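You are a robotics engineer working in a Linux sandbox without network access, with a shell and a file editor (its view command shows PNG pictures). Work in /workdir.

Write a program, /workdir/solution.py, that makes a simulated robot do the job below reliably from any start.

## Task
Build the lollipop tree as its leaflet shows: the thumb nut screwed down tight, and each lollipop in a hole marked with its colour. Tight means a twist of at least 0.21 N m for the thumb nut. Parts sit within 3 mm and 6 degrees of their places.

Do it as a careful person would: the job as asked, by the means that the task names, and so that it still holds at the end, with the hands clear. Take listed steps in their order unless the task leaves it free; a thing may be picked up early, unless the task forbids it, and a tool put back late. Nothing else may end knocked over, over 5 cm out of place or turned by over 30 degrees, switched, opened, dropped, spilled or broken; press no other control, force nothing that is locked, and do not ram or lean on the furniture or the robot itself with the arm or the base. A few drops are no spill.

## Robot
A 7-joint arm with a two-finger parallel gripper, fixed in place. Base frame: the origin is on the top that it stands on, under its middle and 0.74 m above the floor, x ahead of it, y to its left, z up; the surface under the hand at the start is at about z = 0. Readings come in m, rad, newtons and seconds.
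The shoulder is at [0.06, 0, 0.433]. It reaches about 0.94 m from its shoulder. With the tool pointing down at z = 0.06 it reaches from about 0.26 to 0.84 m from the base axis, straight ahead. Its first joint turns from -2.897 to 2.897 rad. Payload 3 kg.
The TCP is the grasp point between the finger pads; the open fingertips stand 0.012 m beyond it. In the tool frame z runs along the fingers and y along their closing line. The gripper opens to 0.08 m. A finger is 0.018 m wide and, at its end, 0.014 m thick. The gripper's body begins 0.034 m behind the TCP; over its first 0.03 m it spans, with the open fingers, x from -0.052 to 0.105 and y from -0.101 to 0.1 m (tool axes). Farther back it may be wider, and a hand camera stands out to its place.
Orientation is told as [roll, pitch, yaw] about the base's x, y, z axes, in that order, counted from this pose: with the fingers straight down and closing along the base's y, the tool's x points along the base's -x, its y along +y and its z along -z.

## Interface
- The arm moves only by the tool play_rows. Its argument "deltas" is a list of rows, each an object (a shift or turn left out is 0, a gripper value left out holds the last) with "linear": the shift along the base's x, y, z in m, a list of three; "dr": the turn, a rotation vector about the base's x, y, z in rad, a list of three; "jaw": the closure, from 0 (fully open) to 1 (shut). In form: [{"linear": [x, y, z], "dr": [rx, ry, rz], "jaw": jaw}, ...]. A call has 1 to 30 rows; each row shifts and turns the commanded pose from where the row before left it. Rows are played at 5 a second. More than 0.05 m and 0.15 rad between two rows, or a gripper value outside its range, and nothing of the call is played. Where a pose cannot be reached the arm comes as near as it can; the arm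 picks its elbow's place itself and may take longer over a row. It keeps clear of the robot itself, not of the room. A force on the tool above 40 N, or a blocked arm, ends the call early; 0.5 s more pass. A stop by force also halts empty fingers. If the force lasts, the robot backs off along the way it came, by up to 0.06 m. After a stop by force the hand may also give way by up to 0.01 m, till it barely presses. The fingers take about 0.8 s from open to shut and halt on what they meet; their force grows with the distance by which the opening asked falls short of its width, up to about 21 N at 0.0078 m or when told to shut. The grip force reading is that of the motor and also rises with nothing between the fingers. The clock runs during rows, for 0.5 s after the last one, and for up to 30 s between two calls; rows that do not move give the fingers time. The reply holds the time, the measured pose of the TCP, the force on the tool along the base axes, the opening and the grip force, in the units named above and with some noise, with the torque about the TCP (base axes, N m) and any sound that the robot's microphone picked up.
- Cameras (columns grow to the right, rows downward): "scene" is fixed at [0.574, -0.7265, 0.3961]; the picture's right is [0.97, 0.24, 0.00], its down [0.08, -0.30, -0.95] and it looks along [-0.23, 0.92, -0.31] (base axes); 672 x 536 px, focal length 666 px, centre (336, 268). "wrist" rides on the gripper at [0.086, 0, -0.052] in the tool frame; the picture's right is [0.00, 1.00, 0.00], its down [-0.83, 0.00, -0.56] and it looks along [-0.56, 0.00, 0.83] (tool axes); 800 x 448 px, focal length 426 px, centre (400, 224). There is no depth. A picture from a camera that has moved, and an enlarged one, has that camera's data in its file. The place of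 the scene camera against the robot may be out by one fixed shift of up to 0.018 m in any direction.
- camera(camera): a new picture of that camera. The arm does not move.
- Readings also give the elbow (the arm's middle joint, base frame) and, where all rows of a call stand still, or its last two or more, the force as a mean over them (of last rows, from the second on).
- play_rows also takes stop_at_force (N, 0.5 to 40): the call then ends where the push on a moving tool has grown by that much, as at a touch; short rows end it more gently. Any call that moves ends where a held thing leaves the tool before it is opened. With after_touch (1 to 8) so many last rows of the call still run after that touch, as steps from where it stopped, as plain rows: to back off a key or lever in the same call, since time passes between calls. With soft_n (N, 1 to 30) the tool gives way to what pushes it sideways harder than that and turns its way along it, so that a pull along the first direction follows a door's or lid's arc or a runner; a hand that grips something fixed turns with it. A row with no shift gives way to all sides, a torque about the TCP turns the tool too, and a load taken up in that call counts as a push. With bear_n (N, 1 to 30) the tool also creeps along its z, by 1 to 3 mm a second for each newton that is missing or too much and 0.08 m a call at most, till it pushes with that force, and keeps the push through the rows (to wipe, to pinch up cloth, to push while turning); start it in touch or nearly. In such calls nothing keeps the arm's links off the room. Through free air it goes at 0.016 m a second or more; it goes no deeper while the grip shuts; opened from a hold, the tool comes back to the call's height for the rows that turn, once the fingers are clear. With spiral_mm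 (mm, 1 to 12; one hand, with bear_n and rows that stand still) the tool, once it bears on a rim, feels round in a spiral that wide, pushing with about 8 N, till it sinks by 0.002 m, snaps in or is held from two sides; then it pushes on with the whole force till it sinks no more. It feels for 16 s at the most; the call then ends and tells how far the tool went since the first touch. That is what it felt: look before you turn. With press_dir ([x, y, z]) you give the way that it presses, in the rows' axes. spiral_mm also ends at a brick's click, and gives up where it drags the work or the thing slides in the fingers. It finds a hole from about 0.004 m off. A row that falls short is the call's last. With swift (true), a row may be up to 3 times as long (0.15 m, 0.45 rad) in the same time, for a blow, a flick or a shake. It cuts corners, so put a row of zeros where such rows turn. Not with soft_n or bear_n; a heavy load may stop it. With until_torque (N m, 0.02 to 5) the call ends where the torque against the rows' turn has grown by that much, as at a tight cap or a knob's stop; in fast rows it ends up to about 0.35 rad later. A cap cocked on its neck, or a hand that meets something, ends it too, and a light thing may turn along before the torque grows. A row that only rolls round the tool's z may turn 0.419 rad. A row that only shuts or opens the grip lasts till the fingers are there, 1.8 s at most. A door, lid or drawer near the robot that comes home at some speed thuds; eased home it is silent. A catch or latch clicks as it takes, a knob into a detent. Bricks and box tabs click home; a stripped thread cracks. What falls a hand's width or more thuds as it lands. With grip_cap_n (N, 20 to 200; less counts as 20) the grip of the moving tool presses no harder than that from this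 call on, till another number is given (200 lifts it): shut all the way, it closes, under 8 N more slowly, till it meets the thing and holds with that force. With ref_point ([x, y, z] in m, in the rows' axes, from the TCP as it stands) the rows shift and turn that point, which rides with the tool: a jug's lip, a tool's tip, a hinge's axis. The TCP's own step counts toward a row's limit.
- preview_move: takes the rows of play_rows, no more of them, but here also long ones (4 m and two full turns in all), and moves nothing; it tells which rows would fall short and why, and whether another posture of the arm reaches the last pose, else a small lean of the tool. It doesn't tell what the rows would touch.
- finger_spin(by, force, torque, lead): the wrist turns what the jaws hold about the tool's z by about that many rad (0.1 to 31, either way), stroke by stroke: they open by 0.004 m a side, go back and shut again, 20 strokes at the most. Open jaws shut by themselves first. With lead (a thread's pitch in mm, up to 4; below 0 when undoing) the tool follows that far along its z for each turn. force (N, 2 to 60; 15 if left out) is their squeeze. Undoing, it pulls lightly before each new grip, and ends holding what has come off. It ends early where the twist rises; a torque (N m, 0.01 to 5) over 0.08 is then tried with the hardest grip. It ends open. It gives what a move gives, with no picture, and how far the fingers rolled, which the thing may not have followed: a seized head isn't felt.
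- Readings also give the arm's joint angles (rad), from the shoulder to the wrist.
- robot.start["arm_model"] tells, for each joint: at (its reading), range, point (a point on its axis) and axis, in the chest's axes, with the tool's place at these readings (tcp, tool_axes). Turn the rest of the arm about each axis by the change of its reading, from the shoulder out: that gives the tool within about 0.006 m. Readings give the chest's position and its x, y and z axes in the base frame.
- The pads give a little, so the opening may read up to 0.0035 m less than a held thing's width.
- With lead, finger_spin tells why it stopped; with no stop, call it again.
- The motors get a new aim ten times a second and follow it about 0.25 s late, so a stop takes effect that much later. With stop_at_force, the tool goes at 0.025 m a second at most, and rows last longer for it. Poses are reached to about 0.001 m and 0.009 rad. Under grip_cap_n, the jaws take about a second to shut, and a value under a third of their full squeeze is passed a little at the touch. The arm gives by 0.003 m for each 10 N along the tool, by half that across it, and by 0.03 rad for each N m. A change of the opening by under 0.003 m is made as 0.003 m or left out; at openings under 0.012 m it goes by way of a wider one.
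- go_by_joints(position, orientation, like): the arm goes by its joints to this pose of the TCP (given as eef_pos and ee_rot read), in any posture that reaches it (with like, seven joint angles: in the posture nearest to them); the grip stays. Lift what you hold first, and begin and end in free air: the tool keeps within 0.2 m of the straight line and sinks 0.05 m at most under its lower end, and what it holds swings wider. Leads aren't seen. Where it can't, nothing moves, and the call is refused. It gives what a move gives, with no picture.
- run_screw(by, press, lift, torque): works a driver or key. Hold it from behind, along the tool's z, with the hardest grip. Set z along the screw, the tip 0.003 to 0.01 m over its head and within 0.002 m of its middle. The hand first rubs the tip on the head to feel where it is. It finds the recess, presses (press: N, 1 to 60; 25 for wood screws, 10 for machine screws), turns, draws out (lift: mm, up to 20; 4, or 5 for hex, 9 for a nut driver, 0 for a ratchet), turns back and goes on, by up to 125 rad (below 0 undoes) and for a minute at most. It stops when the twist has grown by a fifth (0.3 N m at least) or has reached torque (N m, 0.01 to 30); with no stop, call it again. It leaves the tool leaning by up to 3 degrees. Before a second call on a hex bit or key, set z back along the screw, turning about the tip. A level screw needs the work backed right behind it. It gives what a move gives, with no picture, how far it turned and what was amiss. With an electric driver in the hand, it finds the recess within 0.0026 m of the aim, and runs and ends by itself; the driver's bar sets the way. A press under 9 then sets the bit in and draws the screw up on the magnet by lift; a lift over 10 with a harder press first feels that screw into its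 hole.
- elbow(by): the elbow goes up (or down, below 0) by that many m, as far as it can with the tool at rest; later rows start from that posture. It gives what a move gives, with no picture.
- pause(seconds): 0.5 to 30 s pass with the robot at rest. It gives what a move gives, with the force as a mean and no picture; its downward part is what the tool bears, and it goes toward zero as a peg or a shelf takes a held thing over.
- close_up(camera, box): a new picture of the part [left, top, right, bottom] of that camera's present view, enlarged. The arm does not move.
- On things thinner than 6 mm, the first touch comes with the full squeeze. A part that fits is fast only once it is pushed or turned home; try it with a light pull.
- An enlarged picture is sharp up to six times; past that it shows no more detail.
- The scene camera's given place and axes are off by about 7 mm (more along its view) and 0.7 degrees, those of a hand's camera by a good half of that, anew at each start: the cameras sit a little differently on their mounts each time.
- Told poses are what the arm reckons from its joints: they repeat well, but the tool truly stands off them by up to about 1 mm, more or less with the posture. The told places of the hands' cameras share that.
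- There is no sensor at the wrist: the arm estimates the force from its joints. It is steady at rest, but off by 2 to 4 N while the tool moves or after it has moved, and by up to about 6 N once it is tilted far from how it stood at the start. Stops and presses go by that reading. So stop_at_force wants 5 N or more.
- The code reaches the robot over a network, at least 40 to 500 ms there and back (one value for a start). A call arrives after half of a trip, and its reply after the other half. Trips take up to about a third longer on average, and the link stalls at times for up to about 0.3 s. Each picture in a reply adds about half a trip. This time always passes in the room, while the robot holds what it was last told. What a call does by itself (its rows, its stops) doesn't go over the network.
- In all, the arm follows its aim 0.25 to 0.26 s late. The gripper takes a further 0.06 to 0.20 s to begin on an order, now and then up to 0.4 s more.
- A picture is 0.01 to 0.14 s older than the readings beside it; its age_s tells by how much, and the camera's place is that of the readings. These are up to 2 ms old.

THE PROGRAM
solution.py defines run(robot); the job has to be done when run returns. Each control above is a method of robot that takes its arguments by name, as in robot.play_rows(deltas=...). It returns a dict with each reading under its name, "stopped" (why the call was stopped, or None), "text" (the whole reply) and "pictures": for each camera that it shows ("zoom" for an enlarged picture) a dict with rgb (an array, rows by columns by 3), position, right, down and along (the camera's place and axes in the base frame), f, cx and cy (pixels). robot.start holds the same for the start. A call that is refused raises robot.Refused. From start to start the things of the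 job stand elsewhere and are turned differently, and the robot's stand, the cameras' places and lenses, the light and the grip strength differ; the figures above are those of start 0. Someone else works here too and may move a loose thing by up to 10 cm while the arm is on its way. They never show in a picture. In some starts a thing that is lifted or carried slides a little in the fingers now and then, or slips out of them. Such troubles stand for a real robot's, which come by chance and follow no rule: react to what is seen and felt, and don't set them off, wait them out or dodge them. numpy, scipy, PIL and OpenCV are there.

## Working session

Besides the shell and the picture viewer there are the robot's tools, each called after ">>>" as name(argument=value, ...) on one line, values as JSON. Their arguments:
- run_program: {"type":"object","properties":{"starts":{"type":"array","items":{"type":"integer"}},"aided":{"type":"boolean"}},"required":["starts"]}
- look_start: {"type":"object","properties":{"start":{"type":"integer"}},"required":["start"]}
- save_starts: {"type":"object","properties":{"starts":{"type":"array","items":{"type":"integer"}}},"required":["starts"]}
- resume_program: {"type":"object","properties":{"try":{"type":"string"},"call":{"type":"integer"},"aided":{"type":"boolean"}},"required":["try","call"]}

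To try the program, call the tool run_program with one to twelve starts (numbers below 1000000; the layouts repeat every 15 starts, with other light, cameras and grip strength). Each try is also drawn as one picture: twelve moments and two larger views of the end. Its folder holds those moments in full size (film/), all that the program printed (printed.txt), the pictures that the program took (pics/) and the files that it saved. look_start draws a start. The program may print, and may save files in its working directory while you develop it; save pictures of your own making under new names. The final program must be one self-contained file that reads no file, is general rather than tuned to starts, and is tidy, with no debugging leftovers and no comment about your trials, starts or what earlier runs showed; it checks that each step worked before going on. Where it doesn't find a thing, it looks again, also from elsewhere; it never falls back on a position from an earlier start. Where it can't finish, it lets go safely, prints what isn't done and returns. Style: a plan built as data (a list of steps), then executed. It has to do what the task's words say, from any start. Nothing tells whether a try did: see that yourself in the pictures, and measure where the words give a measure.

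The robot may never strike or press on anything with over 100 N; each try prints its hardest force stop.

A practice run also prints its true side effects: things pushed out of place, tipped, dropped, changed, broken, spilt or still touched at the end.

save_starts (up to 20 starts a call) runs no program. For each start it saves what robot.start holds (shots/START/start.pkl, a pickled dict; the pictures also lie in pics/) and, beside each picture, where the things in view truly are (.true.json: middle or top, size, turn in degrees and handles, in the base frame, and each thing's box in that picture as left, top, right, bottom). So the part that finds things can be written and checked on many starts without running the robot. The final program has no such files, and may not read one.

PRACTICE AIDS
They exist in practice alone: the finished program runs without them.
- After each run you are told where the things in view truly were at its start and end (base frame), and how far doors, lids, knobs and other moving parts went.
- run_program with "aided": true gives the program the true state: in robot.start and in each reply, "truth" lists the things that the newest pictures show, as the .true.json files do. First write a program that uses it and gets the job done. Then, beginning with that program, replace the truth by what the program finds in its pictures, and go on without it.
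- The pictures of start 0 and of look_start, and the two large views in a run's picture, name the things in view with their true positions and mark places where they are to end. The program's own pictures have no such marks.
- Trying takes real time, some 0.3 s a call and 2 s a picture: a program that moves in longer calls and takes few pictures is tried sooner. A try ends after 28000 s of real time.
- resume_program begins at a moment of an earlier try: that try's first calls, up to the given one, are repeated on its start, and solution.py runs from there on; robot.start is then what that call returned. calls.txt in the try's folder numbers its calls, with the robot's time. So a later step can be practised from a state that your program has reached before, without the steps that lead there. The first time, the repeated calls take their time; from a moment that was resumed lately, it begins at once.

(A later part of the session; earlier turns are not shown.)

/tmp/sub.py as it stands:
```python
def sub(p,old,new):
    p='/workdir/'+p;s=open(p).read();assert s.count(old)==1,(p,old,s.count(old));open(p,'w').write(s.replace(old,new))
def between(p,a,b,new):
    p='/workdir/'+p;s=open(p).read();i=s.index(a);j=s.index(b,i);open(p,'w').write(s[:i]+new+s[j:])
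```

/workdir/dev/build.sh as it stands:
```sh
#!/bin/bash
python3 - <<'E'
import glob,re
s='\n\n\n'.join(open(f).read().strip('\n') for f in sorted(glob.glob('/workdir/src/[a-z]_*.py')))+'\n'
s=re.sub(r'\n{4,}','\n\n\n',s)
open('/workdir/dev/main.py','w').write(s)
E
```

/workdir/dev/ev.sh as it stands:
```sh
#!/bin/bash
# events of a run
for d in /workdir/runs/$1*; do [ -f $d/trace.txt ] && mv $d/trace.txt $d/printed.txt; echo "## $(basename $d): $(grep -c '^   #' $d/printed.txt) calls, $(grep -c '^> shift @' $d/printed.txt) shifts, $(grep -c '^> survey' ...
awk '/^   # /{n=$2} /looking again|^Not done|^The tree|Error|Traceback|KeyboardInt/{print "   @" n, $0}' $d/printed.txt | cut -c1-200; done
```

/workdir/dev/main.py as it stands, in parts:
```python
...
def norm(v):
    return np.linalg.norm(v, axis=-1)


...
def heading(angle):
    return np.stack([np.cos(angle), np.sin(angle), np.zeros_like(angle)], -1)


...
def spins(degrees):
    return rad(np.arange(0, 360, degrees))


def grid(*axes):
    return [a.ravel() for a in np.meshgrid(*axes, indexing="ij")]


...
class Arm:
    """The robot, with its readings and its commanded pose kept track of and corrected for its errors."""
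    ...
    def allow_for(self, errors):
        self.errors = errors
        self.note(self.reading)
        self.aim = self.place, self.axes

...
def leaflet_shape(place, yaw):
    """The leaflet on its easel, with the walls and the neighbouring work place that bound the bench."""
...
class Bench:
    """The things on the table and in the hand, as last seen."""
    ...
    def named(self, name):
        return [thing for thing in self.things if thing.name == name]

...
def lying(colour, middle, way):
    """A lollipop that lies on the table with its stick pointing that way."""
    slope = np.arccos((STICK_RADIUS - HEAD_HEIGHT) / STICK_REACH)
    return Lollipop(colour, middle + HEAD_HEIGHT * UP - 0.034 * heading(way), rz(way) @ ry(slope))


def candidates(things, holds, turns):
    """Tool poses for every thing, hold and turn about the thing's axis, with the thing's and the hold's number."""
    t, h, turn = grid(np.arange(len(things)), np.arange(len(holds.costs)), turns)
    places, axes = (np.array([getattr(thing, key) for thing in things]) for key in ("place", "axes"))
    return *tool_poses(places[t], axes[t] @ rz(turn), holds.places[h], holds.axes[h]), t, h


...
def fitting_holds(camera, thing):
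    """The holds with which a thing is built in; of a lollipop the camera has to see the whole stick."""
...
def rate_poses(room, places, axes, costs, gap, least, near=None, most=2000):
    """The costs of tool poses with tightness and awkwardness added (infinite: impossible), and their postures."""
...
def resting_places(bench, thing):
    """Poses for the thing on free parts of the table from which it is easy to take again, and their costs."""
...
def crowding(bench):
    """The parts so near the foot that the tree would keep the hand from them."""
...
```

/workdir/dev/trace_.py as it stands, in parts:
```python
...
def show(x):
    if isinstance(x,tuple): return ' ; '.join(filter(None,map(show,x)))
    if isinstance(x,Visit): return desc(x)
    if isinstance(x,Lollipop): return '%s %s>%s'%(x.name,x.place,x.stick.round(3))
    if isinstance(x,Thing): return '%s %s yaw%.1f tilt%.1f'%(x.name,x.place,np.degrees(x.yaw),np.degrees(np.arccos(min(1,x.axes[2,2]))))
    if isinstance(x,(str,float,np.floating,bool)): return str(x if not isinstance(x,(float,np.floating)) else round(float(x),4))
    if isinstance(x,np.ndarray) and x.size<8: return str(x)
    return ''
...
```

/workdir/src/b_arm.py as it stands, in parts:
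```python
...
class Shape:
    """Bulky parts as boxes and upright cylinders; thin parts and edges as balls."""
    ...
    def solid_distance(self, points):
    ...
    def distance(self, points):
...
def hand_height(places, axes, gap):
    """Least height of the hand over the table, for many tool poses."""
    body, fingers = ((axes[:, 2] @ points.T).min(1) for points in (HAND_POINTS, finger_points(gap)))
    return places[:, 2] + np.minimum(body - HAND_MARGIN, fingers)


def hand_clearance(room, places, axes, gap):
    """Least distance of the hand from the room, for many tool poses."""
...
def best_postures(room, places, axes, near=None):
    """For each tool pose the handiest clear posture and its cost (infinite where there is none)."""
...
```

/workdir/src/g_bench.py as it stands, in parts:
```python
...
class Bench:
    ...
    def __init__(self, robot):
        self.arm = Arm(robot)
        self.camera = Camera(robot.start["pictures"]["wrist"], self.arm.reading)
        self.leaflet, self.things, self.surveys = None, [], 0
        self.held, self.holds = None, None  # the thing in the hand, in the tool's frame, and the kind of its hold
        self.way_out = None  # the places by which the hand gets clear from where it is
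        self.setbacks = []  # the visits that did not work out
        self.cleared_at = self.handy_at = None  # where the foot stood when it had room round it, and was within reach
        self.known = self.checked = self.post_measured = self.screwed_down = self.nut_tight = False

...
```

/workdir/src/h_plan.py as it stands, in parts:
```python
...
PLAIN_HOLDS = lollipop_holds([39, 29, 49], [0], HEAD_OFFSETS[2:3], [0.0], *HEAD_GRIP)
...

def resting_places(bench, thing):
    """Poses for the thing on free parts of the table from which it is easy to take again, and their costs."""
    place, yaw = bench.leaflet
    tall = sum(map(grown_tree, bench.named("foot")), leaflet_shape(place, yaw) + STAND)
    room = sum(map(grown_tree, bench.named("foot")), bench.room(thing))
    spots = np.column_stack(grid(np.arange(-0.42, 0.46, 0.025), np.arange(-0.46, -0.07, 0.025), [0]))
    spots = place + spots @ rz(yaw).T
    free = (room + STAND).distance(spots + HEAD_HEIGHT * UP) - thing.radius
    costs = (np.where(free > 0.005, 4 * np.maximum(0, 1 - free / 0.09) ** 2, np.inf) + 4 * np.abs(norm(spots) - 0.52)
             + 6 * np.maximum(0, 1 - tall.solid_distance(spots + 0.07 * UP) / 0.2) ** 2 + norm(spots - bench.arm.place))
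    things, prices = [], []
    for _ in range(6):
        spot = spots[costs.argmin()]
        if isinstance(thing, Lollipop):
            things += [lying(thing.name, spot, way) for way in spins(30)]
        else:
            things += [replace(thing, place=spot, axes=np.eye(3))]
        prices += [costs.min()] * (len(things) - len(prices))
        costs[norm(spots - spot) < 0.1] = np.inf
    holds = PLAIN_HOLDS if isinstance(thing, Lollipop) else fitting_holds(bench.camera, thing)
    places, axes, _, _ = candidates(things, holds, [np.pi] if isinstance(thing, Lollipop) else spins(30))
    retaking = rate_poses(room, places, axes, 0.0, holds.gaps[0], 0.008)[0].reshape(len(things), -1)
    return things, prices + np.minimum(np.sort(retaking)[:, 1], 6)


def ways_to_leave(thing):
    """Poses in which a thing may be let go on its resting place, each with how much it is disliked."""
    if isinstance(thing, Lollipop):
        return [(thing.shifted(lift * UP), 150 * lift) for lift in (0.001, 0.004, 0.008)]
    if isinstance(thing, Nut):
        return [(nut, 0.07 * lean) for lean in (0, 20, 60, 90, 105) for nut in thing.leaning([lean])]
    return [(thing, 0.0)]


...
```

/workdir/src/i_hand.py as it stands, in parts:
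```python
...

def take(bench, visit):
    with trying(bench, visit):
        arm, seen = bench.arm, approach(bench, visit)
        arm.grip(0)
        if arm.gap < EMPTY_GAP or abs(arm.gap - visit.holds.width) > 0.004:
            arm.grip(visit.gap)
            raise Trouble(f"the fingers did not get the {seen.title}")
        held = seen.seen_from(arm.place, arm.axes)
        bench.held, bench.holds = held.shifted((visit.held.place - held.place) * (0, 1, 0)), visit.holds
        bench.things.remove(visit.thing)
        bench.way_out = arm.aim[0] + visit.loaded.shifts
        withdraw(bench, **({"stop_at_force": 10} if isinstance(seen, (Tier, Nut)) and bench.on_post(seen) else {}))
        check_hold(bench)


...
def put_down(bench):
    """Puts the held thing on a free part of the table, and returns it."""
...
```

```bash
cd /workdir/dev; cat ld.py; cat > r1.py <<'E'
import sys,pickle,glob
sys.path.insert(0,'/workdir/dev')
import main as M
from main import *
import trace_ as T
np.set_printoptions(precision=3,suppress=True,linewidth=200)
def load(run,n):
    d0=glob.glob('/workdir/runs/'+run)[0]
    st=[x for x in pickle.load(open(d0+'/states.pkl','rb')) if x[0]==n][-1]
    log=pickle.load(open(d0+'/log.pkl','rb'))
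    r=[x[2] for x in log[:n+1] if isinstance(x[2],dict) and 'eef_pos' in x[2]][-1]
    class R: start=r
    b=Bench.__new__(Bench);d=pickle.loads(st[2]);b.arm=Arm(R);b.arm.allow_for(d['camera'].arm_errors);b.arm.aim=d.pop('aim');vars(b).update(d)
    return b
if __name__=='__main__':
    b=load('043_start127',109)
    for t in b.things: print(T.show(t))
    print(b.leaflet)
    c=crowding(b);print([T.show(t) for t in c])
    th=c[0]
    things,costs=resting_places(b,th)
    for k in range(6):
        print(things[12*k].place, costs[12*k:12*k+12])
E
OMP_NUM_THREADS=1 python3 r1.py
```

```text
import sys; sys.path.insert(0,'/workdir/dev')
from fake import *
import trace_ as T, glob
def load(run,n):
    st=[x for x in pickle.load(open(glob.glob('/workdir/runs/'+run)[0]+'/states.pkl','rb')) if x[0]<=n][-1]
    log=pickle.load(open(glob.glob('/workdir/runs/'+run)[0]+'/log.pkl','rb'))
    f=Fake(0);b=Bench(f);d=pickle.loads(st[2])
    r=[r for _,_,r in log[:n+1] if isinstance(r,dict) and 'joint angles' in r][-1]
    f.q=np.array(r['joint angles']);b.arm.note(Reading.of(r));fix(d['camera']);d.pop('level',0);b.arm.allow_for(d['camera'].arm_errors);b.arm.aim=d.pop('aim');vars(b).update(d);return b
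large tier [0.609 0.201 0.   ] yaw-132.4 tilt0.0
wide block [ 0.322 -0.21   0.   ] yaw-135.0 tilt0.0
long block [0.693 0.07  0.   ] yaw-135.0 tilt0.0
green [ 0.441 -0.195  0.013]>[-0.249 -0.96  -0.13 ]
green [ 0.51  -0.092  0.013]>[ 0.408  0.903 -0.137]
green [ 0.085 -0.252  0.013]>[-0.149  0.981 -0.127]
red [ 0.29  -0.09   0.013]>[-0.903  0.409 -0.135]
red [0.82  0.256 0.013]>[ 0.351 -0.928 -0.123]
red [ 0.257 -0.329  0.013]>[ 0.966 -0.223 -0.128]
yellow [ 0.668 -0.023  0.013]>[-0.635 -0.762 -0.128]
yellow [ 0.502 -0.135  0.013]>[-0.478  0.868 -0.136]
yellow [ 0.215 -0.156  0.013]>[-0.993  0.011 -0.116]
nut [ 0.317 -0.42   0.   ] yaw0.0 tilt0.0
small tier [0.452 0.36  0.   ] yaw29.9 tilt0.0
yellow [0.619 0.379 0.013]>[-0.401  0.906 -0.137]
green [0.318 0.27  0.013]>[ 0.815 -0.563 -0.137]
foot [0.454 0.09  0.   ] yaw-38.3 tilt0.0
red [0.288 0.147 0.013]>[-0.857 -0.496 -0.137]
(array([ 0.604, -0.139,  0.   ]), np.float64(-2.356277852314747))
['red [0.288 0.147 0.013]>[-0.857 -0.496 -0.137]']
[0.224 0.13  0.013] [8.551 8.551 8.551 8.551 8.551 8.551 8.551 8.551 8.551 8.551 8.551 8.551]
[0.684 0.342 0.013] [9.072 9.072 9.072 9.072 9.072 9.072 9.072 9.072 9.072 9.072 9.072 9.072]
[ 0.118 -0.33   0.013] [9.107 9.107 9.107 9.107 9.107 9.107 9.107 9.107 9.107 9.107 9.107 9.107]
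[0.224 0.024 0.013] [9.541 9.541 9.541 9.541 9.541 9.541 9.541 9.541 9.541 9.541 9.541 9.541]
[ 0.189 -0.4    0.013] [10.143 10.143 10.143 10.143 10.143 10.143 10.143 10.143 10.143 10.143 10.143 10.143]
[0.719 0.236 0.013] [10.753 10.753 10.753 10.753 10.753 10.753 10.753 10.753 10.753 10.753 10.753 10.753]
```

```bash
cd /workdir/dev; cat > r2.py <<'E'
from r1 import *
b=load('043_start127',109)
th=crowding(b)[0]
things=[lying('red',np.array([0.5,0.0,0]),w) for w in spins(30)]
for turn in (0,np.pi):
    places,axes,t,h=candidates(things,PLAIN_HOLDS,[turn])
    print(turn,len(PLAIN_HOLDS.costs),PLAIN_HOLDS.places,hand_height(places,axes,0.042)[:3]*1e3, axes[:3,:,2], axes[:3,:,0])
    print(rate_poses(Shape(),places,axes,0.0,0.042,0.008)[0].reshape(12,-1).T)
print(len(PLANTING_HOLDS.costs))
hs=fitting_holds(b.camera,th)
places,axes,t,h=candidates(things[:1],hs,spins(10))
ht=hand_height(places,axes,0.032).reshape(len(hs.costs),-1)
for k in np.argsort(hs.costs)[:40]:
    a=hs.axes[k];print(round(np.degrees(np.arctan2(a[0,2],a[2,2]))),round(np.degrees(np.arcsin(a[1,2]))),hs.places[k]*1e3,hs.costs[k].round(2),(ht[k].max()*1e3).round(1),ht[k].argmax()*10)
E
OMP_NUM_THREADS=1 python3 r2.py; grep -h '^> take' ../runs/043*/printed.txt | grep -E 'red|green|yellow' | grep -o ' a-\?[0-9]* f-\?[0-9]* off\[[^]]*\]' | sort | uniq -c | sort -rn | head -20
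```

```text
0 3 [[-0.003  0.     0.005]
 [-0.003  0.     0.005]
 [-0.003  0.     0.005]] [-122.993 -120.109 -121.81 ] [[0.856 0.    0.517]
 [0.933 0.    0.361]
 [0.753 0.    0.658]] [[ 0.517  0.    -0.856]
 [ 0.361  0.    -0.933]
 [ 0.658  0.    -0.753]]
[[inf inf inf inf inf inf inf inf inf inf inf inf]
 [inf inf inf inf inf inf inf inf inf inf inf inf]
 [inf inf inf inf inf inf inf inf inf inf inf inf]]
3.141592653589793 3 [[-0.003  0.     0.005]
 [-0.003  0.     0.005]
 [-0.003  0.     0.005]] [3.69  1.081 3.758] [[ 0.684 -0.    -0.73 ]
 [ 0.8   -0.    -0.6  ]
 [ 0.547 -0.    -0.837]] [[0.73  0.    0.684]
 [0.6   0.    0.8  ]
 [0.837 0.    0.547]]
[[  inf 0.243 0.062 0.042 0.013 0.003 0.    0.003 0.013 0.042 0.062 0.243]
 [  inf 0.476 0.317 0.286 0.259 0.249 0.246 0.249 0.258 0.286 0.317 0.476]
 [1.046 0.243 0.046 0.04  0.012 0.002 0.    0.002 0.012 0.04  0.046 0.243]]
131
29 0 [0. 0. 0.] 0.0 -4.3 180
34 0 [0. 0. 0.] 0.0 -1.8 180
39 0 [0. 0. 0.] 0.0 -2.0 180
44 0 [0. 0. 0.] 0.05 -2.1 180
34 0 [0. 0. 3.] 0.11 0.2 180
29 0 [0. 0. 3.] 0.11 -2.5 180
39 0 [0. 0. 3.] 0.11 0.2 180
49 0 [0. 0. 0.] 0.17 -2.1 180
44 0 [0. 0. 3.] 0.17 0.3 180
49 0 [0. 0. 3.] 0.31 0.4 180
39 12 [0. 0. 0.] 0.31 -2.9 180
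39 -12 [0. 0. 0.] 0.31 -2.9 180
34 12 [0. 0. 0.] 0.31 -2.7 180
34 -12 [0. 0. 0.] 0.31 -2.7 180
29 12 [0. 0. 0.] 0.31 -5.0 180
29 -12 [0. 0. 0.] 0.31 -5.0 180
44 12 [0. 0. 0.] 0.33 -3.0 180
44 -12 [0. 0. 0.] 0.33 -3.0 180
54 0 [0. 0. 0.] 0.36 -1.9 180
49 12 [0. 0. 0.] 0.42 -2.9 180
49 -12 [0. 0. 0.] 0.42 -2.9 180
29 12 [0. 0. 3.] 0.43 -3.2 180
39 -12 [0. 0. 3.] 0.43 -0.7 180
29 -12 [0. 0. 3.] 0.43 -3.2 180
39 12 [0. 0. 3.] 0.43 -0.7 180
34 12 [0. 0. 3.] 0.43 -0.7 180
34 -12 [0. 0. 3.] 0.43 -0.7 180
44 12 [0. 0. 3.] 0.46 -0.6 180
44 -12 [0. 0. 3.] 0.46 -0.6 180
54 0 [0. 0. 3.] 0.52 0.7 180
49 12 [0. 0. 3.] 0.55 -0.4 180
49 -12 [0. 0. 3.] 0.55 -0.4 180
24 0 [-3.  0.  5.] 0.56 -4.9 180
39 0 [-3.  0.  5.] 0.56 3.7 180
29 0 [-3.  0.  5.] 0.56 1.1 180
34 0 [-3.  0.  5.] 0.56 3.8 180
54 12 [0. 0. 0.] 0.57 -2.8 180
54 -12 [0. 0. 0.] 0.57 -2.8 180
44 0 [-3.  0.  5.] 0.57 3.7 180
29 0 [0. 0. 7.] 0.6 -0.1 180
     18  a75 f0 off[0 0 3]
     12  a44 f0 off[-3  0  5]
     12  a39 f0 off[-3  0  5]
     11  a54 f0 off[-3  0  5]
      6  a34 f0 off[-3  0  5]
      5  a90 f0 off[0 0 3]
      5  a49 f0 off[-3  0  5]
      5  a43 f0 off[-3  0  5]
      3  a54 f24 off[-3  0  5]
      3  a54 f-24 off[0 0 7]
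      2  a90 f0 off[-40   0   8]
      2  a90 f0 off[-40   0   7]
      2  a54 f-24 off[-3  0  5]
      2  a49 f-12 off[-3  0  5]
      2  a38 f0 off[-3  0  5]
      2  a-75 f0 off[0 0 7]
      2  a-105 f0 off[0 0 3]
      1  a90 f0 off[-60   0   9]
      1  a90 f0 off[-40   0   9]
      1  a90 f0 off[-40   0   6]
```

```bash
cd /workdir/dev; cat > r3.py <<'E'
from r1 import *
b=load('043_start127',109)
th=crowding(b)[0]
room = sum(map(grown_tree, b.named("foot")), b.room(th))
things,costs=resting_places(b,th)
for k in range(6):
    ts=things[12*k:12*k+12]
    places,axes,t,h=candidates(ts,PLAIN_HOLDS,[np.pi])
    print(ts[0].place+0.034*heading(0.0))
    print((hand_clearance(room+OWN_BODY,places,axes,0.042).reshape(12,3).T*1e3).round())
    print(best_postures(room,places,axes)[1].reshape(12,3).T.round(1))
    print(rate_poses(room,places,axes,0.0,0.042,0.008)[0].reshape(12,3).T.round(1))
E
OMP_NUM_THREADS=1 python3 r3.py
```

```text
[0.258 0.13  0.013]
[[-28. -32. -29.  -6. -37. -34. -34. -38.  -6.  -6. -30. -32.]
 [-29. -32. -31.  -6. -31. -31. -22. -31.  -6.  -6. -31. -32.]
 [-26. -28. -29.  -6. -32. -20. -14. -32.  -6.  -6. -28. -27.]]
[[inf inf inf inf 0.9 inf inf inf 0.  inf inf inf]
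 [inf inf inf inf 0.9 inf inf inf 0.3 inf inf inf]
 [inf inf inf inf 0.8 inf inf inf 0.  inf inf inf]]
[[inf inf inf inf inf inf inf inf inf inf inf inf]
 [inf inf inf inf inf inf inf inf inf inf inf inf]
 [inf inf inf inf inf inf inf inf inf inf inf inf]]
[0.718 0.342 0.013]
[[  6.  -7.  -6.   4.   6.   8. -26. -21. -19. -19.   2. -13.]
 [ -1. -16. -12.  -9.   0.  -3. -36. -35. -32. -29.  -5. -14.]
 [ 10.   5.   5.  11.  13.  19. -14.  -5.  -2.  -7.  10.  -1.]]
[[0.2 0.4 0.6 0.  inf inf inf inf inf inf 1.9 0. ]
 [0.2 inf inf 0.2 inf inf inf inf inf inf inf 0.2]
 [0.2 0.3 0.  0.  1.8 inf inf inf inf inf 0.7 0. ]]
[[inf inf inf inf inf inf inf inf inf inf inf inf]
 [inf inf inf inf inf inf inf inf inf inf inf inf]
 [0.3 inf inf 0.  1.8 inf inf inf inf inf 0.7 inf]]
[ 0.152 -0.33   0.013]
[[-61. -56. -54. -54. -10.  -1. -13. -11. -11.  -1. -11. -17.]
 [-71. -70. -67. -64. -13.  -8. -22. -16. -12.  -8. -12. -20.]
 [-49. -40. -37. -42.  -7.   6.  -1.  -3.  -3.   6.  -1. -12.]]
[[inf inf inf inf 0.6 0.  0.  0.1 0.6 inf 3.  0.9]
 [inf inf inf inf inf 0.1 0.5 0.5 1.8 inf inf inf]
 [inf inf inf inf 0.2 0.  0.  0.  0.2 1.1 1.2 0.5]]
[[inf inf inf inf inf inf inf inf inf inf inf inf]
 [inf inf inf inf inf inf inf inf inf inf inf inf]
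 [inf inf inf inf inf inf inf inf inf inf inf inf]]
[0.258 0.024 0.013]
[[-25. -37. -29.  -6.   1. -32. -34. -34. -34.  -6. -29. -37.]
 [-29. -36. -31. -12.  -2. -31. -31. -21. -31.  -6. -31. -45.]
 [-31. -35. -28.  -6.   8. -32. -15. -14. -32.  -6. -28. -40.]]
[[inf inf inf inf 0.  0.6 inf inf inf inf inf inf]
 [inf inf inf inf 0.4 0.6 inf inf inf inf inf inf]
 [inf inf inf inf 0.  0.4 inf inf inf inf inf inf]]
[[inf inf inf inf inf inf inf inf inf inf inf inf]
 [inf inf inf inf inf inf inf inf inf inf inf inf]
 [inf inf inf inf inf inf inf inf inf inf inf inf]]
[ 0.223 -0.4    0.013]
[[-61. -56. -54. -54. -10.  -2. -10.  -2.  -9.  -1.  -1. -17.]
 [-71. -70. -67. -64. -13.  -5. -14.  -9. -16.  -5.  -8. -20.]
 [-49. -40. -37. -42.  -7.   4.  -2.   4.  -3.   7.   6. -12.]]
[[inf inf inf inf 0.6 0.1 0.  0.1 0.1 0.4 inf 0.9]
 [inf inf inf inf inf inf 0.2 0.1 0.5 0.7 3.1 inf]
 [inf inf inf inf 0.2 0.  0.  0.  0.1 0.3 0.9 0.5]]
[[inf inf inf inf inf inf inf inf inf inf inf inf]
 [inf inf inf inf inf inf inf inf inf inf inf inf]
 [inf inf inf inf inf inf inf inf inf inf inf inf]]
[0.753 0.236 0.013]
[[ -6.  -6. -13. -15.  -1.  -3.   2.   2.  -4.  18.   6. -14.]
 [-14. -15. -14. -16.  -8.  -5.  -3.  -3.  -7.  19.  -1. -19.]
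 [  6.   5.  -4.  -3.   5.  -1.   8.   8.  -2.  18.   8.  -3.]]
[[inf 1.1 0.1 0.1 inf inf inf inf inf inf 0.2 0.3]
 [inf inf 0.6 0.7 inf inf inf inf inf inf 0.4 0.3]
 [0.5 0.3 0.1 0.  inf inf inf inf inf inf 0.1 0. ]]
[[inf inf inf inf inf inf inf inf inf inf inf inf]
 [inf inf inf inf inf inf inf inf inf inf inf inf]
 [inf inf inf inf inf inf inf inf inf inf inf inf]]
```

```bash
cd /workdir/dev; cp main.py good_043.py; cat sub.py; cat sim.py; cat fake.py | head -120; for r in 038 039 040 041 042; do ./ev.sh $r | grep '^##'; done
```

```text
def sub(p,old,new):
    p='/workdir/'+p;s=open(p).read();assert s.count(old)==1,(p,old,s.count(old));open(p,'w').write(s.replace(old,new))
def between(p,a,b,new):
    p='/workdir/'+p;s=open(p).read();i=s.index(a);j=s.index(b,i);open(p,'w').write(s[:i]+new+s[j:])
"""runs the real steps against a kinematic fake with perfect perception"""
import sys; sys.path.insert(0,'/workdir/dev')
import main as M
from main import *
import pickle,time
from fake import Fake,fix
np.set_printoptions(precision=2,suppress=True,linewidth=220)
def desc(v):
    h=v.held;return '%s %s c%.1f gap%d a%d f%d off%s legs%d/%d'%(v.thing.name,v.thing.place,v.cost,v.gap*1e3,np.degrees(np.arctan2(h.axes[0,2],h.axes[2,2])),np.degrees(np.arcsin(h.axes[1,2])),(h.place*1e3).round().astype(int),len(v.empty.shifts)-1,len(v.loaded.shifts)-1)
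class V:
    def __init__(s,b): s.hand=b.arm.place,b.arm.axes;s.eye=b.arm.place+b.arm.axes@b.camera.seat
class Stop(Exception): pass
def scatter(b,seed,count=6):
    """moves some loose things by up to 10 cm"""
    rng=np.random.default_rng(seed);loose=[t for t in b.things if not isinstance(t,Block) and t.place[2]<.02]
    for k in rng.permutation(len(loose))[:count]:
        t=loose[k];room=b.room(t)+STAND
        for _ in range(50):
            m=replace(t,place=t.place+rng.uniform(.03,.1)*heading(rng.uniform(0,7)),axes=rz(rng.normal(0,.5))@t.axes);B=m.shape().balls
            if (room.distance(B[:,:3])-B[:,3]).min()>.003 and room.distance(m.place+.01*UP)>getattr(m,'radius')*isinstance(m,(Tier,Foot)) and STAND.solid_distance(at_height(m.place,.08))>.03+.08*isinstance(m,(Tier,Foot)) and norm(m.place)<.85 and ((m.place-b.leaflet[0])@rz(b.leaflet[1]))[1]<.1:
                t.place,t.axes=m.place,m.axes;break
def simulate(s,verbose):
    R=Fake(s%15);b=Bench(R);b.camera,b.leaflet,b.things=pickle.load(open(f'/workdir/dev/bench{s%15}.pkl','rb'));b.surveys=1;fix(b.camera)
    for t in b.things:
        if isinstance(t,Lollipop): t.axes=t.pointing(t.stick).axes
    if s>=15: scatter(b,s)
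    st=dict(w=0,shift=0,surv=-2,high=0,worst=0,slide=0,noway=0)
    def survey(self):
        st['surv']+=1
        if st['surv']>7: raise Stop
    Bench.survey=survey;Bench.inspect_nut=lambda *a:None;Bench.picture=lambda self:V(self);Bench.look_again=lambda self,t,*a,**k:t
    M.find_held_lollipop=lambda v,h:h;M.measure_held_tier=lambda b:None;M.measure_post=lambda b:None
    def grip(self,gap): self.gap=R.gap=gap or st['w']
    Arm.grip=grip
    def press(b,place,*a):
        z=place[2]+(0.0075 if b.held.name=='nut' else 0);b.arm.move(at_height(b.arm.aim[0],z));return z-place[2]
    M.press_down=press
    M.check_nut_seated=lambda b:None
    def spin(**k): st['r']=norm((b.arm.place-SHOULDER)[:2]);st['q2']=R.q[1];st['q5']=R.q[4];st['q7']=R.q[6];r=R.reply();r['stopped']='torque';r['finger_gap']=.039;return r
    R.finger_spin=spin
    def take(b,v):
        st['w']=v.holds.width
        if verbose>1 or (verbose and v.cost>5): print('  ',s,'take',desc(v),flush=True)
        return ORIG['take'](b,v)
    def shift(b,v):
        st['shift']+=1
        if verbose: print('  ',s,'shift',desc(v),flush=True)
        return ORIG['shift'](b,v)
    def carry(b,o):
        n=len(R.trace);v=ORIG['carry'](b,o);z=tool_pose(np.array(R.trace[n-1:]))[0][:,2].max();st['high']+=z>.35;st['worst']=max(st['worst'],v.cost)
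        if verbose>1 or (verbose and v.cost>5): print('  ',s,'carry',desc(v),'z %.2f'%z,flush=True)
        return v
    def slide_foot(b,site):
        f=b.find('foot');st['slide']+=1
        if verbose: print('  ',s,'slide',f.place,site.place,'%.1f -> %.1f'%(site_cost(b,f),site_cost(b,site)))
        return ORIG['slide_foot'](b,site)
    def find_route(*a):
        r=ORIG['find_route'](*a)
        if r is None: st['noway']+=1;pickle.dump(a,open(f'/tmp/route{s}.pkl','wb'))
        return r
    M.take,M.shift,M.carry,M.slide_foot,M.find_route=take,shift,carry,slide_foot,find_route
    Bench.__new__=lambda cls,r:b;init=Bench.__init__;Bench.__init__=lambda *a:None
    t0=time.time()
    try: M.run(R)
    except Stop: pass
    Bench.__init__=init;Bench.__new__=lambda cls,*a:object.__new__(cls)
    undone=[x.goal for x in PLAN[1:-1] if not x.done(b)]
    if undone: pickle.dump((b.things,b.arm.q,b.setbacks),open(f'/tmp/fail{s}.pkl','wb'))
    st.pop('w');print(s,'BAD '+undone[0] if undone else 'ok',' '.join('%s %.3g'%x for x in st.items()),'calls',R.n,'%.0fs'%(time.time()-t0),flush=True)
    return b
ORIG={n:getattr(M,n) for n in ('take','shift','carry','slide_foot','find_route')}
if __name__=='__main__':
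    for s in map(int,sys.argv[2:]): simulate(s,int(sys.argv[1]))
"""kinematic stand-in for the robot, for testing motion planning offline"""
import sys; sys.path.insert(0,'/workdir/dev')
from main import *
import pickle
def fix(cam):
    if not hasattr(cam,'arm_errors'): cam.arm_errors=ArmErrors(cam.level)
class Fake:
    class Refused(Exception): pass
    def __init__(s,n):
        s.start=pickle.load(open(f'/workdir/shots/{n}/start.pkl','rb'));s.q=np.array(s.start['joint angles']);s.gap=.08;s.trace=[s.q];s.n=0
    def reply(s):
        s.n+=1;p,R=tool_pose(s.q);s.trace.append(s.q)
        return {'eef_pos':p,'ee_rot':Rotation.from_matrix(R@DOWN).as_euler('xyz'),'joint angles':s.q,'finger_gap':s.gap,'ft_force':[0,0,0],'stopped':None,'text':''}
    def go_by_joints(s,position,orientation,like): s.q=np.array(like);return s.reply()
    def play_rows(s,deltas,**k):
        p,R=tool_pose(s.q)
        for r in deltas:
            p=p+r.get('linear',0);R=turned(r.get('dr',(0,0,0)))@R;q=settle(s.q,p,R)
            if q is None: print('   FAKE out of reach',p);return s.reply()|{'text':'out of reach'}
            s.q=q
            if 'jaw' in r:s.gap=.08*(1-r['jaw'])
        return s.reply()
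    def camera(s,camera): return {'pictures':s.start['pictures']}
## 038_start104: 0 calls, 0 shifts, 0 surveys, 0 misses
## 038_start60: 0 calls, 0 shifts, 0 surveys, 0 misses
## 039_start61: 0 calls, 0 shifts, 0 surveys, 0 misses
## 039_start62: 493 calls, 7 shifts, 2 surveys, 1 misses
## 039_start63: 621 calls, 7 shifts, 3 surveys, 17 misses
## 039_start64: 0 calls, 0 shifts, 0 surveys, 0 misses
## 039_start65: 526 calls, 3 shifts, 5 surveys, 4 misses
## 039_start66: 0 calls, 0 shifts, 0 surveys, 0 misses
## 039_start67: 500 calls, 7 shifts, 2 surveys, 1 misses
## 039_start68: 1430 calls, 8 shifts, 3 surveys, 1 misses
## 039_start69: 0 calls, 0 shifts, 0 surveys, 0 misses
## 039_start70: 674 calls, 9 shifts, 6 surveys, 10 misses
## 039_start71: 510 calls, 7 shifts, 3 surveys, 3 misses
## 039_start72: 0 calls, 0 shifts, 0 surveys, 0 misses
## 040_start76: 513 calls, 6 shifts, 2 surveys, 4 misses
## 040_start79: 668 calls, 10 shifts, 5 surveys, 9 misses
## 040_start81: 534 calls, 9 shifts, 3 surveys, 3 misses
## 040_start83: 513 calls, 6 shifts, 3 surveys, 5 misses
## 040_start84: 664 calls, 8 shifts, 6 surveys, 14 misses
## 040_start87: 609 calls, 8 shifts, 4 surveys, 6 misses
## 041_start103: 556 calls, 7 shifts, 4 surveys, 1 misses
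## 041_start109: 866 calls, 14 shifts, 12 surveys, 3 misses
## 041_start119: 684 calls, 7 shifts, 7 surveys, 4 misses
## 041_start90: 567 calls, 8 shifts, 3 surveys, 2 misses
## 041_start94: 652 calls, 11 shifts, 4 surveys, 11 misses
## 041_start99: 607 calls, 8 shifts, 6 surveys, 4 misses
## 042_start102: 543 calls, 8 shifts, 3 surveys, 1 misses
## 042_start105: 539 calls, 8 shifts, 2 surveys, 1 misses
## 042_start109: 610 calls, 10 shifts, 4 surveys, 5 misses
## 042_start114: 531 calls, 7 shifts, 4 surveys, 2 misses
## 042_start124: 576 calls, 10 shifts, 3 surveys, 2 misses
## 042_start134: 616 calls, 7 shifts, 4 surveys, 11 misses
```

```bash
cd /workdir/dev; export OMP_NUM_THREADS=1 OPENBLAS_NUM_THREADS=1
(python3 sim.py 0 0 1 2 3 4 5 6 7 22 37 52 67 > /tmp/simA0.txt 2>&1 &) ; python3 sim.py 0 8 9 10 11 12 13 19 24 27 34 39 > /tmp/simB0.txt 2>&1; sleep 20; cat /tmp/simA0.txt /tmp/simB0.txt
```

```text
Still running in the background as job /tmp/bash_jobs.1000/4bf0161fca34 (pid 25738).
```

```bash
cd /workdir/dev; python3 - <<'E'
from sub import *
between('src/h_plan.py','def resting_places(','def ways_to_leave(','''def free_spots(bench, thing, room):
    """Places on the table for the thing, well apart and the roomiest first, each with its cost."""
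    place, yaw = bench.leaflet
    tall = sum(map(grown_tree, bench.named("foot")), leaflet_shape(place, yaw) + STAND)
    spots = np.column_stack(grid(np.arange(-0.42, 0.46, 0.025), np.arange(-0.46, -0.07, 0.025), [0]))
    spots = place + spots @ rz(yaw).T
    free = (room + STAND).distance(spots + HEAD_HEIGHT * UP) - thing.radius
    costs = (np.where(free > 0.005, 4 * np.maximum(0, 1 - free / 0.09) ** 2, np.inf) + 4 * np.abs(norm(spots) - 0.52)
             + 6 * np.maximum(0, 1 - tall.solid_distance(spots + 0.07 * UP) / 0.2) ** 2 + norm(spots - bench.arm.place)
             + 3 * sum(norm((spots - old)[:, :2]) < 0.06 for old in bench.vacated))
    while True:
        spot = spots[costs.argmin()]
        yield spot, costs.min()
        costs[norm(spots - spot) < 0.08] = np.inf


def resting_places(bench, thing):
    """Poses for the thing on free parts of the table from which it is easy to take again, and their costs."""
    room, fixtures = (sum(map(grown_tree, bench.named("foot")), bench.room(*without))
                      for without in ([thing], [other for other in bench.things if not isinstance(other, Block)]))
    spots = list(islice(free_spots(bench, thing, room), 14))
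    if isinstance(thing, Lollipop):
        poses = [(lying(thing.name, spot, way), cost) for spot, cost in spots for way in spins(30)]
        holds, turns = PLAIN_HOLDS, [np.pi]
    else:
        poses = [(replace(thing, place=spot, axes=np.eye(3)), cost) for spot, cost in spots]
        holds, turns = fitting_holds(bench.camera, thing), spins(30)
    things, costs = zip(*poses)
    places, axes, _, _ = candidates(things, holds, turns)
    for around, least in ((room, 0.008), (fixtures, 0.004)):
        retaking = rate_poses(around, places, axes, 0.0, holds.gaps[0], least)[0].reshape(len(things), -1)
        costs = costs + np.minimum(np.sort(retaking)[:, 1], 6)
    best = np.argsort(costs)[:60]
    return [things[k] for k in best], costs[best]


''')
sub('src/g_bench.py','''        self.setbacks = []  # the visits that did not work out
''','''        self.setbacks = []  # the visits that did not work out
        self.vacated = []  # the places from which things had to be shifted
''')
sub('src/i_hand.py','''    take(bench, visit)
    thing = put_down(bench)
''','''    take(bench, visit)
    bench.vacated.append(visit.thing.place)
    thing = put_down(bench)
''')
E
sleep 240; cat /tmp/simA0.txt /tmp/simB0.txt
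```

```text
The tree is built.
0 ok shift 9 surv 0 high 4 worst 0.863 slide 2 noway 0 r 0.359 q2 0.115 q5 -0.0445 q7 -2.4 calls 282 132s
The tree is built.
1 ok shift 6 surv 0 high 4 worst 0.806 slide 1 noway 0 r 0.392 q2 0.174 q5 -0.119 q7 -1.76 calls 251 101s
The tree is built.
2 ok shift 7 surv 0 high 5 worst 1.07 slide 1 noway 0 r 0.372 q2 0.146 q5 -0.201 q7 -1.59 calls 244 89s
The tree is built.
3 ok shift 7 surv 0 high 6 worst 0.819 slide 1 noway 0 r 0.41 q2 0.212 q5 -0.211 q7 -1.64 calls 267 65s
The tree is built.
4 ok shift 10 surv 0 high 6 worst 0.767 slide 1 noway 1 r 0.379 q2 0.151 q5 -0.092 q7 -1.76 calls 281 106s
The tree is built.
5 ok shift 4 surv 0 high 4 worst 1 slide 0 noway 0 r 0.395 q2 0.18 q5 -0.127 q7 -1.64 calls 235 54s
The tree is built.
6 ok shift 9 surv 0 high 3 worst 1.03 slide 1 noway 0 r 0.439 q2 0.266 q5 -0.228 q7 -1.58 calls 265 92s
The tree is built.
7 ok shift 7 surv 0 high 6 worst 0.792 slide 1 noway 0 r 0.405 q2 0.205 q5 -0.225 q7 -1.53 calls 246 64s
The tree is built.
22 ok shift 4 surv 0 high 3 worst 4.77 slide 0 noway 1 r 0.347 q2 0.832 q5 -1.43 q7 -0.891 calls 221 63s
The tree is built.
37 ok shift 5 surv 0 high 6 worst 9.49 slide 0 noway 0 r 0.347 q2 0.832 q5 -1.43 q7 -0.891 calls 221 70s
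The tree is built.
8 ok shift 6 surv 0 high 6 worst 0.921 slide 0 noway 0 r 0.349 q2 0.0985 q5 -0.0313 q7 -1.81 calls 238 73s
room round the foot: there is no way to get there; looking again
The tree is built.
9 ok shift 7 surv 1 high 4 worst 0.983 slide 1 noway 2 r 0.387 q2 0.166 q5 -0.123 q7 -1.7 calls 250 91s
The tree is built.
10 ok shift 7 surv 0 high 4 worst 1.32 slide 1 noway 0 r 0.382 q2 0.16 q5 -0.164 q7 -1.59 calls 242 85s
The tree is built.
11 ok shift 7 surv 0 high 5 worst 0.67 slide 1 noway 0 r 0.429 q2 0.238 q5 -0.0946 q7 -1.87 calls 260 90s
The tree is built.
12 ok shift 8 surv 0 high 7 worst 0.854 slide 2 noway 0 r 0.381 q2 0.156 q5 -0.118 q7 -1.58 calls 271 94s
The tree is built.
13 ok shift 7 surv 0 high 5 worst 1.03 slide 1 noway 0 r 0.388 q2 0.171 q5 -0.172 q7 -1.59 calls 256 79s
The tree is built.
19 ok shift 11 surv 0 high 5 worst 0.732 slide 1 noway 0 r 0.379 q2 0.151 q5 -0.0921 q7 -1.76 calls 286 99s
The tree is built.
24 ok shift 5 surv 0 high 2 worst 1 slide 0 noway 0 r 0.356 q2 0.113 q5 -0.096 q7 -1.76 calls 221 69s
The tree is built.
27 ok shift 8 surv 0 high 8 worst 0.822 slide 1 noway 0 r 0.37 q2 0.134 q5 0.0328 q7 -1.81 calls 247 75s
the thumb nut screwed down: there is no way to take the nut; looking again
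the thumb nut screwed down: there is no way to take the nut; looking again
the thumb nut screwed down: there is no way to take the nut; looking again
the thumb nut screwed down: there is no way to take the nut; looking again
the thumb nut screwed down: there is no way to take the nut; looking again
the thumb nut screwed down: there is no way to take the nut; looking again
the thumb nut screwed down: there is no way to take the nut; looking again
the thumb nut screwed down: there is no way to take the nut; looking again
the thumb nut screwed down: there is no way to take the nut; looking again
34 BAD the thumb nut screwed down shift 5 surv 8 high 0 worst 0.139 slide 0 noway 0 calls 60 34s
```

```bash
cd /workdir/dev; export OMP_NUM_THREADS=1 OPENBLAS_NUM_THREADS=1; sleep 60; tail -4 /tmp/simA0.txt; tail -2 /tmp/simB0.txt; ./build.sh; python3 lint.py; cat > r4.py <<'E'
from r1 import *
import time
b=load('043_start127',109);b.vacated=[]
th=crowding(b)[0]
t0=time.time();things,costs=resting_places(b,th);print(time.time()-t0)
for t,c in list(zip(things,costs))[:20]: print(T.show(t),c.round(2))
things,q,sb=pickle.load(open('/tmp/fail34.pkl','rb'))
for t in things: print(T.show(t))
print(pickle.load(open('bench4.pkl','rb'))[1])
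E
python3 r4.py
```

```text
The tree is built.
22 ok shift 4 surv 0 high 3 worst 4.77 slide 0 noway 1 r 0.347 q2 0.832 q5 -1.43 q7 -0.891 calls 221 63s
The tree is built.
37 ok shift 5 surv 0 high 6 worst 9.49 slide 0 noway 0 r 0.347 q2 0.832 q5 -1.43 q7 -0.891 calls 221 70s
The tree is built.
39 ok shift 7 surv 0 high 3 worst 1.1 slide 1 noway 0 r 0.357 q2 0.113 q5 -0.0598 q7 -1.76 calls 255 87s
unused tops ['run']
dups []
shadow move ['shift']
shadow shifted ['shift']
unused local patches ['view']
unused local patches ['view']
unused local patches ['view']
unused local patches ['view']
unused local patches ['view']
undefined []
0.4407784938812256
red [0.718 0.308 0.013]>[ 0.     0.991 -0.137] 9.11
red [0.688 0.359 0.013]>[ 0.858 -0.495 -0.137] 9.12
red [0.701 0.313 0.013]>[ 0.495  0.858 -0.137] 9.15
red [0.684 0.342 0.013]>[ 0.991  0.    -0.137] 9.17
red [0.688 0.325 0.013]>[ 0.858  0.495 -0.137] 9.43
red [0.276 0.008 0.013]>[ 0.     0.991 -0.137] 9.94
red [ 0.252 -0.417  0.013]>[-0.858  0.495 -0.137] 10.26
red [0.724 0.253 0.013]>[ 0.858 -0.495 -0.137] 10.85
red [0.701 0.372 0.013]>[ 0.495 -0.858 -0.137] 10.91
red [0.736 0.265 0.013]>[ 0.495 -0.858 -0.137] 10.97
red [0.719 0.236 0.013]>[ 0.991  0.    -0.137] 11.2
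red [0.482 0.271 0.013]>[-0.858 -0.495 -0.137] 11.89
red [0.47  0.283 0.013]>[-0.495 -0.858 -0.137] 11.89
red [0.453 0.288 0.013]>[-0.    -0.991 -0.137] 11.9
red [0.436 0.283 0.013]>[ 0.495 -0.858 -0.137] 11.92
red [0.423 0.271 0.013]>[ 0.858 -0.495 -0.137] 11.95
red [0.346 0.217 0.013]>[-0.    -0.991 -0.137] 13.22
red [0.329 0.212 0.013]>[ 0.495 -0.858 -0.137] 13.25
red [0.241 0.101 0.013]>[ 0.495  0.858 -0.137] 14.55
red [0.258 0.164 0.013]>[-0.    -0.991 -0.137] 14.55
foot [ 0.437 -0.036  0.   ] yaw-163.1 tilt0.0
wide block [ 0.251 -0.279  0.   ] yaw-134.9 tilt0.0
long block [0.63  0.063 0.   ] yaw35.8 tilt0.0
red [0.326 0.102 0.013]>[-0.389 -0.911 -0.137]
red [ 0.101 -0.342  0.013]>[ 0.651 -0.746 -0.138]
red [ 0.795 -0.037  0.013]>[-0.945 -0.316 -0.087]
yellow [ 0.814 -0.009  0.013]>[ 0.61  -0.782 -0.128]
green [ 0.077 -0.155  0.013]>[-0.936 -0.324 -0.136]
green [ 0.138 -0.186  0.013]>[-0.341 -0.93  -0.137]
green [0.271 0.039 0.013]>[ 0.172 -0.976 -0.131]
nut [ 0.46  -0.423  0.   ] yaw15.1 tilt0.0
yellow [0.501 0.361 0.013]>[-0.858  0.495 -0.137]
yellow [0.665 0.242 0.013]>[-0.495  0.858 -0.137]
yellow [0.384 0.337 0.013]>[ 0.495 -0.858 -0.137]
green [0.295 0.249 0.013]>[ 0.495 -0.858 -0.137]
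red [ 0.01  -0.293  0.013]>[-0.991  0.    -0.137]
large tier [ 0.437 -0.036  0.035] yaw-163.1 tilt0.0
small tier [ 0.437 -0.036  0.095] yaw-163.1 tilt0.0
(array([ 0.534, -0.209,  0.   ]), np.float64(-2.3578195234178914))
```

```bash
cd /workdir/dev; tail -6 /tmp/simA0.txt; ps aux | grep sim.py | head -3; grep -n "def patches" -A6 main.py | head -60
```

```text
The tree is built.
22 ok shift 4 surv 0 high 3 worst 4.77 slide 0 noway 1 r 0.347 q2 0.832 q5 -1.43 q7 -0.891 calls 221 63s
The tree is built.
37 ok shift 5 surv 0 high 6 worst 9.49 slide 0 noway 0 r 0.347 q2 0.832 q5 -1.43 q7 -0.891 calls 221 70s
The tree is built.
52 ok shift 5 surv 0 high 5 worst 2.82 slide 0 noway 0 r 0.363 q2 0.124 q5 -0.0916 q7 -1.7 calls 220 76s
agent    25808  0.0  0.0   4320  2648 ?        S    09:19   0:00 grep sim.py
923:    def patches(self, view):
924-        return [("not any orange", self.world(circle(POST_SIDE / np.sqrt(2), POST_SHOULDER, 4) @ rz(np.pi / 4)))]
925-
926-    def shape(self):
927-        return Shape(drums=[self.drum(0.01, 0, NUT_SEAT), self.drum(0.004, 0, STUD_TOP)],
928-                     balls=self.rings((STUD_TOP - 0.003, 0, 0.005),
929-                                      *((z, 0, 0.01) for z in np.arange(POST_SHOULDER, 0.04, -0.014))))
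--
935:    def patches(self, view):
936-        rim = np.vstack([circle(FOOT_RADIUS, z, 40) for z in (0.001, FOOT_THICKNESS - 0.004)])
937-        return [("orange", self.world(rim))]
938-
939-    def shape(self):
940-        drums = [self.drum(FOOT_RADIUS, 0, FOOT_THICKNESS), self.drum(COLLAR_RADIUS, 0, COLLAR_TOP)]
941-        rim = self.rings((FOOT_THICKNESS - 0.003, FOOT_RADIUS - 0.003, 0.003))
--
960:    def patches(self, view):
961-        return [(colour, hole + circle(MARK_RADIUS, count=24) @ self.axes.T) for colour, hole in self.holes()]
962-
963-    def shape(self):
964-        kind, size = self.kind, DISC_THICKNESS / 4
965-        balls = self.rings((size, kind.radius - size, 1.3 * size), (3 * size, kind.radius - size, 1.3 * size),
966-                           (2 * size, 0.55 * kind.radius, 2 * size), (kind.height - 0.003, kind.hub - 0.003, 0.004))
--
974:    def patches(self, view):
975-        return [(f"{colour} tint", points) for colour, points in super().patches(view)]
976-
977-
978-class WholeTier(GlossyTier):
979-    """A tier in the hand, where the rim of its disc can be measured too."""
980-
981:    def patches(self, view):
982-        rim = np.vstack([circle(self.kind.radius, z, 30) for z in (0.0005, DISC_THICKNESS)])
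983-        return super().patches(view) + [("tone", self.world(rim))]
984-
985-
986-class Nut(Thing):
987-    """Its place is the mouth of its bore, and its z runs to its closed top."""
--
1010:    def patches(self, view):
1011-        return [("amber", self.hull)]
1012-
1013-    def shape(self):
1014-        return Shape(balls=balls_at(self.middle, NUT_RADIUS))
1015-
1016-
--
1020:    def patches(self, view):
1021-        facing = unit(self.place - view.eye) @ self.axes[:, 2] > 0.3
1022-        return [("yellow tint", self.hull)] + [("shade", self.world(circle(BORE_RADIUS, count=24)))] * int(facing)
1023-
1024-
1025-class Block(Thing):
1026-    slides = FLAT_TURNING
--
1037:    def patches(self, view):
1038-        return [("wood", box_edges(self.box, 1.0))]
1039-
1040-    def shape(self):
1041-        edged = Shape.edged(self.box)
```

```bash
cd /workdir/dev; export OMP_NUM_THREADS=1 OPENBLAS_NUM_THREADS=1; pkill -f sim.py; 
(python3 sim.py 0 7 0 1 2 3 4 5 6 22 37 67 > /tmp/simA1.txt 2>&1 &) ; python3 sim.py 0 8 9 10 11 12 13 19 24 27 39 > /tmp/simB1.txt 2>&1; while pgrep -f 'sim.py 0 7' >/dev/null; do sleep 5; done; cat /tmp/simA1.txt /tmp/simB1.txt | grep -v '^The tree'
```

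```text
Still running in the background as job /tmp/bash_jobs.1000/cce045e27e96 (pid 25824).
```

```bash
cat /tmp/simA1.txt /tmp/simB1.txt | grep -v '^The tree'
```

```text
7 ok shift 7 surv 0 high 6 worst 0.792 slide 1 noway 0 r 0.405 q2 0.205 q5 -0.225 q7 -1.53 calls 246 68s
0 ok shift 9 surv 0 high 4 worst 0.863 slide 2 noway 0 r 0.359 q2 0.115 q5 -0.0445 q7 -2.4 calls 280 122s
1 ok shift 6 surv 0 high 4 worst 0.947 slide 1 noway 0 r 0.392 q2 0.174 q5 -0.119 q7 -1.76 calls 251 92s
2 ok shift 7 surv 0 high 4 worst 1.07 slide 1 noway 0 r 0.372 q2 0.146 q5 -0.201 q7 -1.59 calls 246 80s
3 ok shift 7 surv 0 high 5 worst 0.819 slide 1 noway 0 r 0.41 q2 0.212 q5 -0.211 q7 -1.64 calls 267 70s
4 ok shift 10 surv 0 high 4 worst 0.767 slide 1 noway 1 r 0.379 q2 0.151 q5 -0.092 q7 -1.76 calls 285 111s
5 ok shift 4 surv 0 high 4 worst 1 slide 0 noway 0 r 0.395 q2 0.18 q5 -0.127 q7 -1.64 calls 234 53s
6 ok shift 9 surv 0 high 3 worst 1.03 slide 1 noway 0 r 0.439 q2 0.266 q5 -0.228 q7 -1.58 calls 266 87s
22 ok shift 4 surv 0 high 3 worst 4.77 slide 0 noway 1 r 0.347 q2 0.832 q5 -1.43 q7 -0.891 calls 221 72s
37 ok shift 5 surv 0 high 6 worst 9.49 slide 0 noway 0 r 0.347 q2 0.832 q5 -1.43 q7 -0.891 calls 221 71s
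67 ok shift 8 surv 0 high 4 worst 0.729 slide 1 noway 0 r 0.405 q2 0.205 q5 -0.225 q7 -1.53 calls 256 68s
8 ok shift 6 surv 0 high 5 worst 0.921 slide 0 noway 0 r 0.349 q2 0.0985 q5 -0.0313 q7 -1.81 calls 247 74s
room round the foot: there is no way to get there; looking again
9 ok shift 7 surv 1 high 4 worst 0.983 slide 1 noway 2 r 0.387 q2 0.166 q5 -0.123 q7 -1.7 calls 249 90s
10 ok shift 7 surv 0 high 3 worst 1.33 slide 1 noway 0 r 0.382 q2 0.16 q5 -0.164 q7 -1.59 calls 243 80s
11 ok shift 7 surv 0 high 5 worst 0.706 slide 1 noway 0 r 0.429 q2 0.238 q5 -0.0946 q7 -1.87 calls 262 80s
12 ok shift 8 surv 0 high 7 worst 0.854 slide 2 noway 0 r 0.381 q2 0.156 q5 -0.117 q7 -1.76 calls 268 84s
13 ok shift 7 surv 0 high 5 worst 1.03 slide 1 noway 0 r 0.388 q2 0.171 q5 -0.172 q7 -1.59 calls 257 80s
19 ok shift 11 surv 0 high 5 worst 0.732 slide 1 noway 0 r 0.379 q2 0.151 q5 -0.0921 q7 -1.76 calls 286 108s
24 ok shift 5 surv 0 high 2 worst 1 slide 0 noway 0 r 0.356 q2 0.113 q5 -0.096 q7 -1.76 calls 221 62s
27 ok shift 8 surv 0 high 8 worst 0.822 slide 1 noway 0 r 0.37 q2 0.134 q5 0.0328 q7 -1.81 calls 252 77s
39 ok shift 7 surv 0 high 3 worst 1.1 slide 1 noway 0 r 0.357 q2 0.113 q5 -0.0598 q7 -1.76 calls 255 93s
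```

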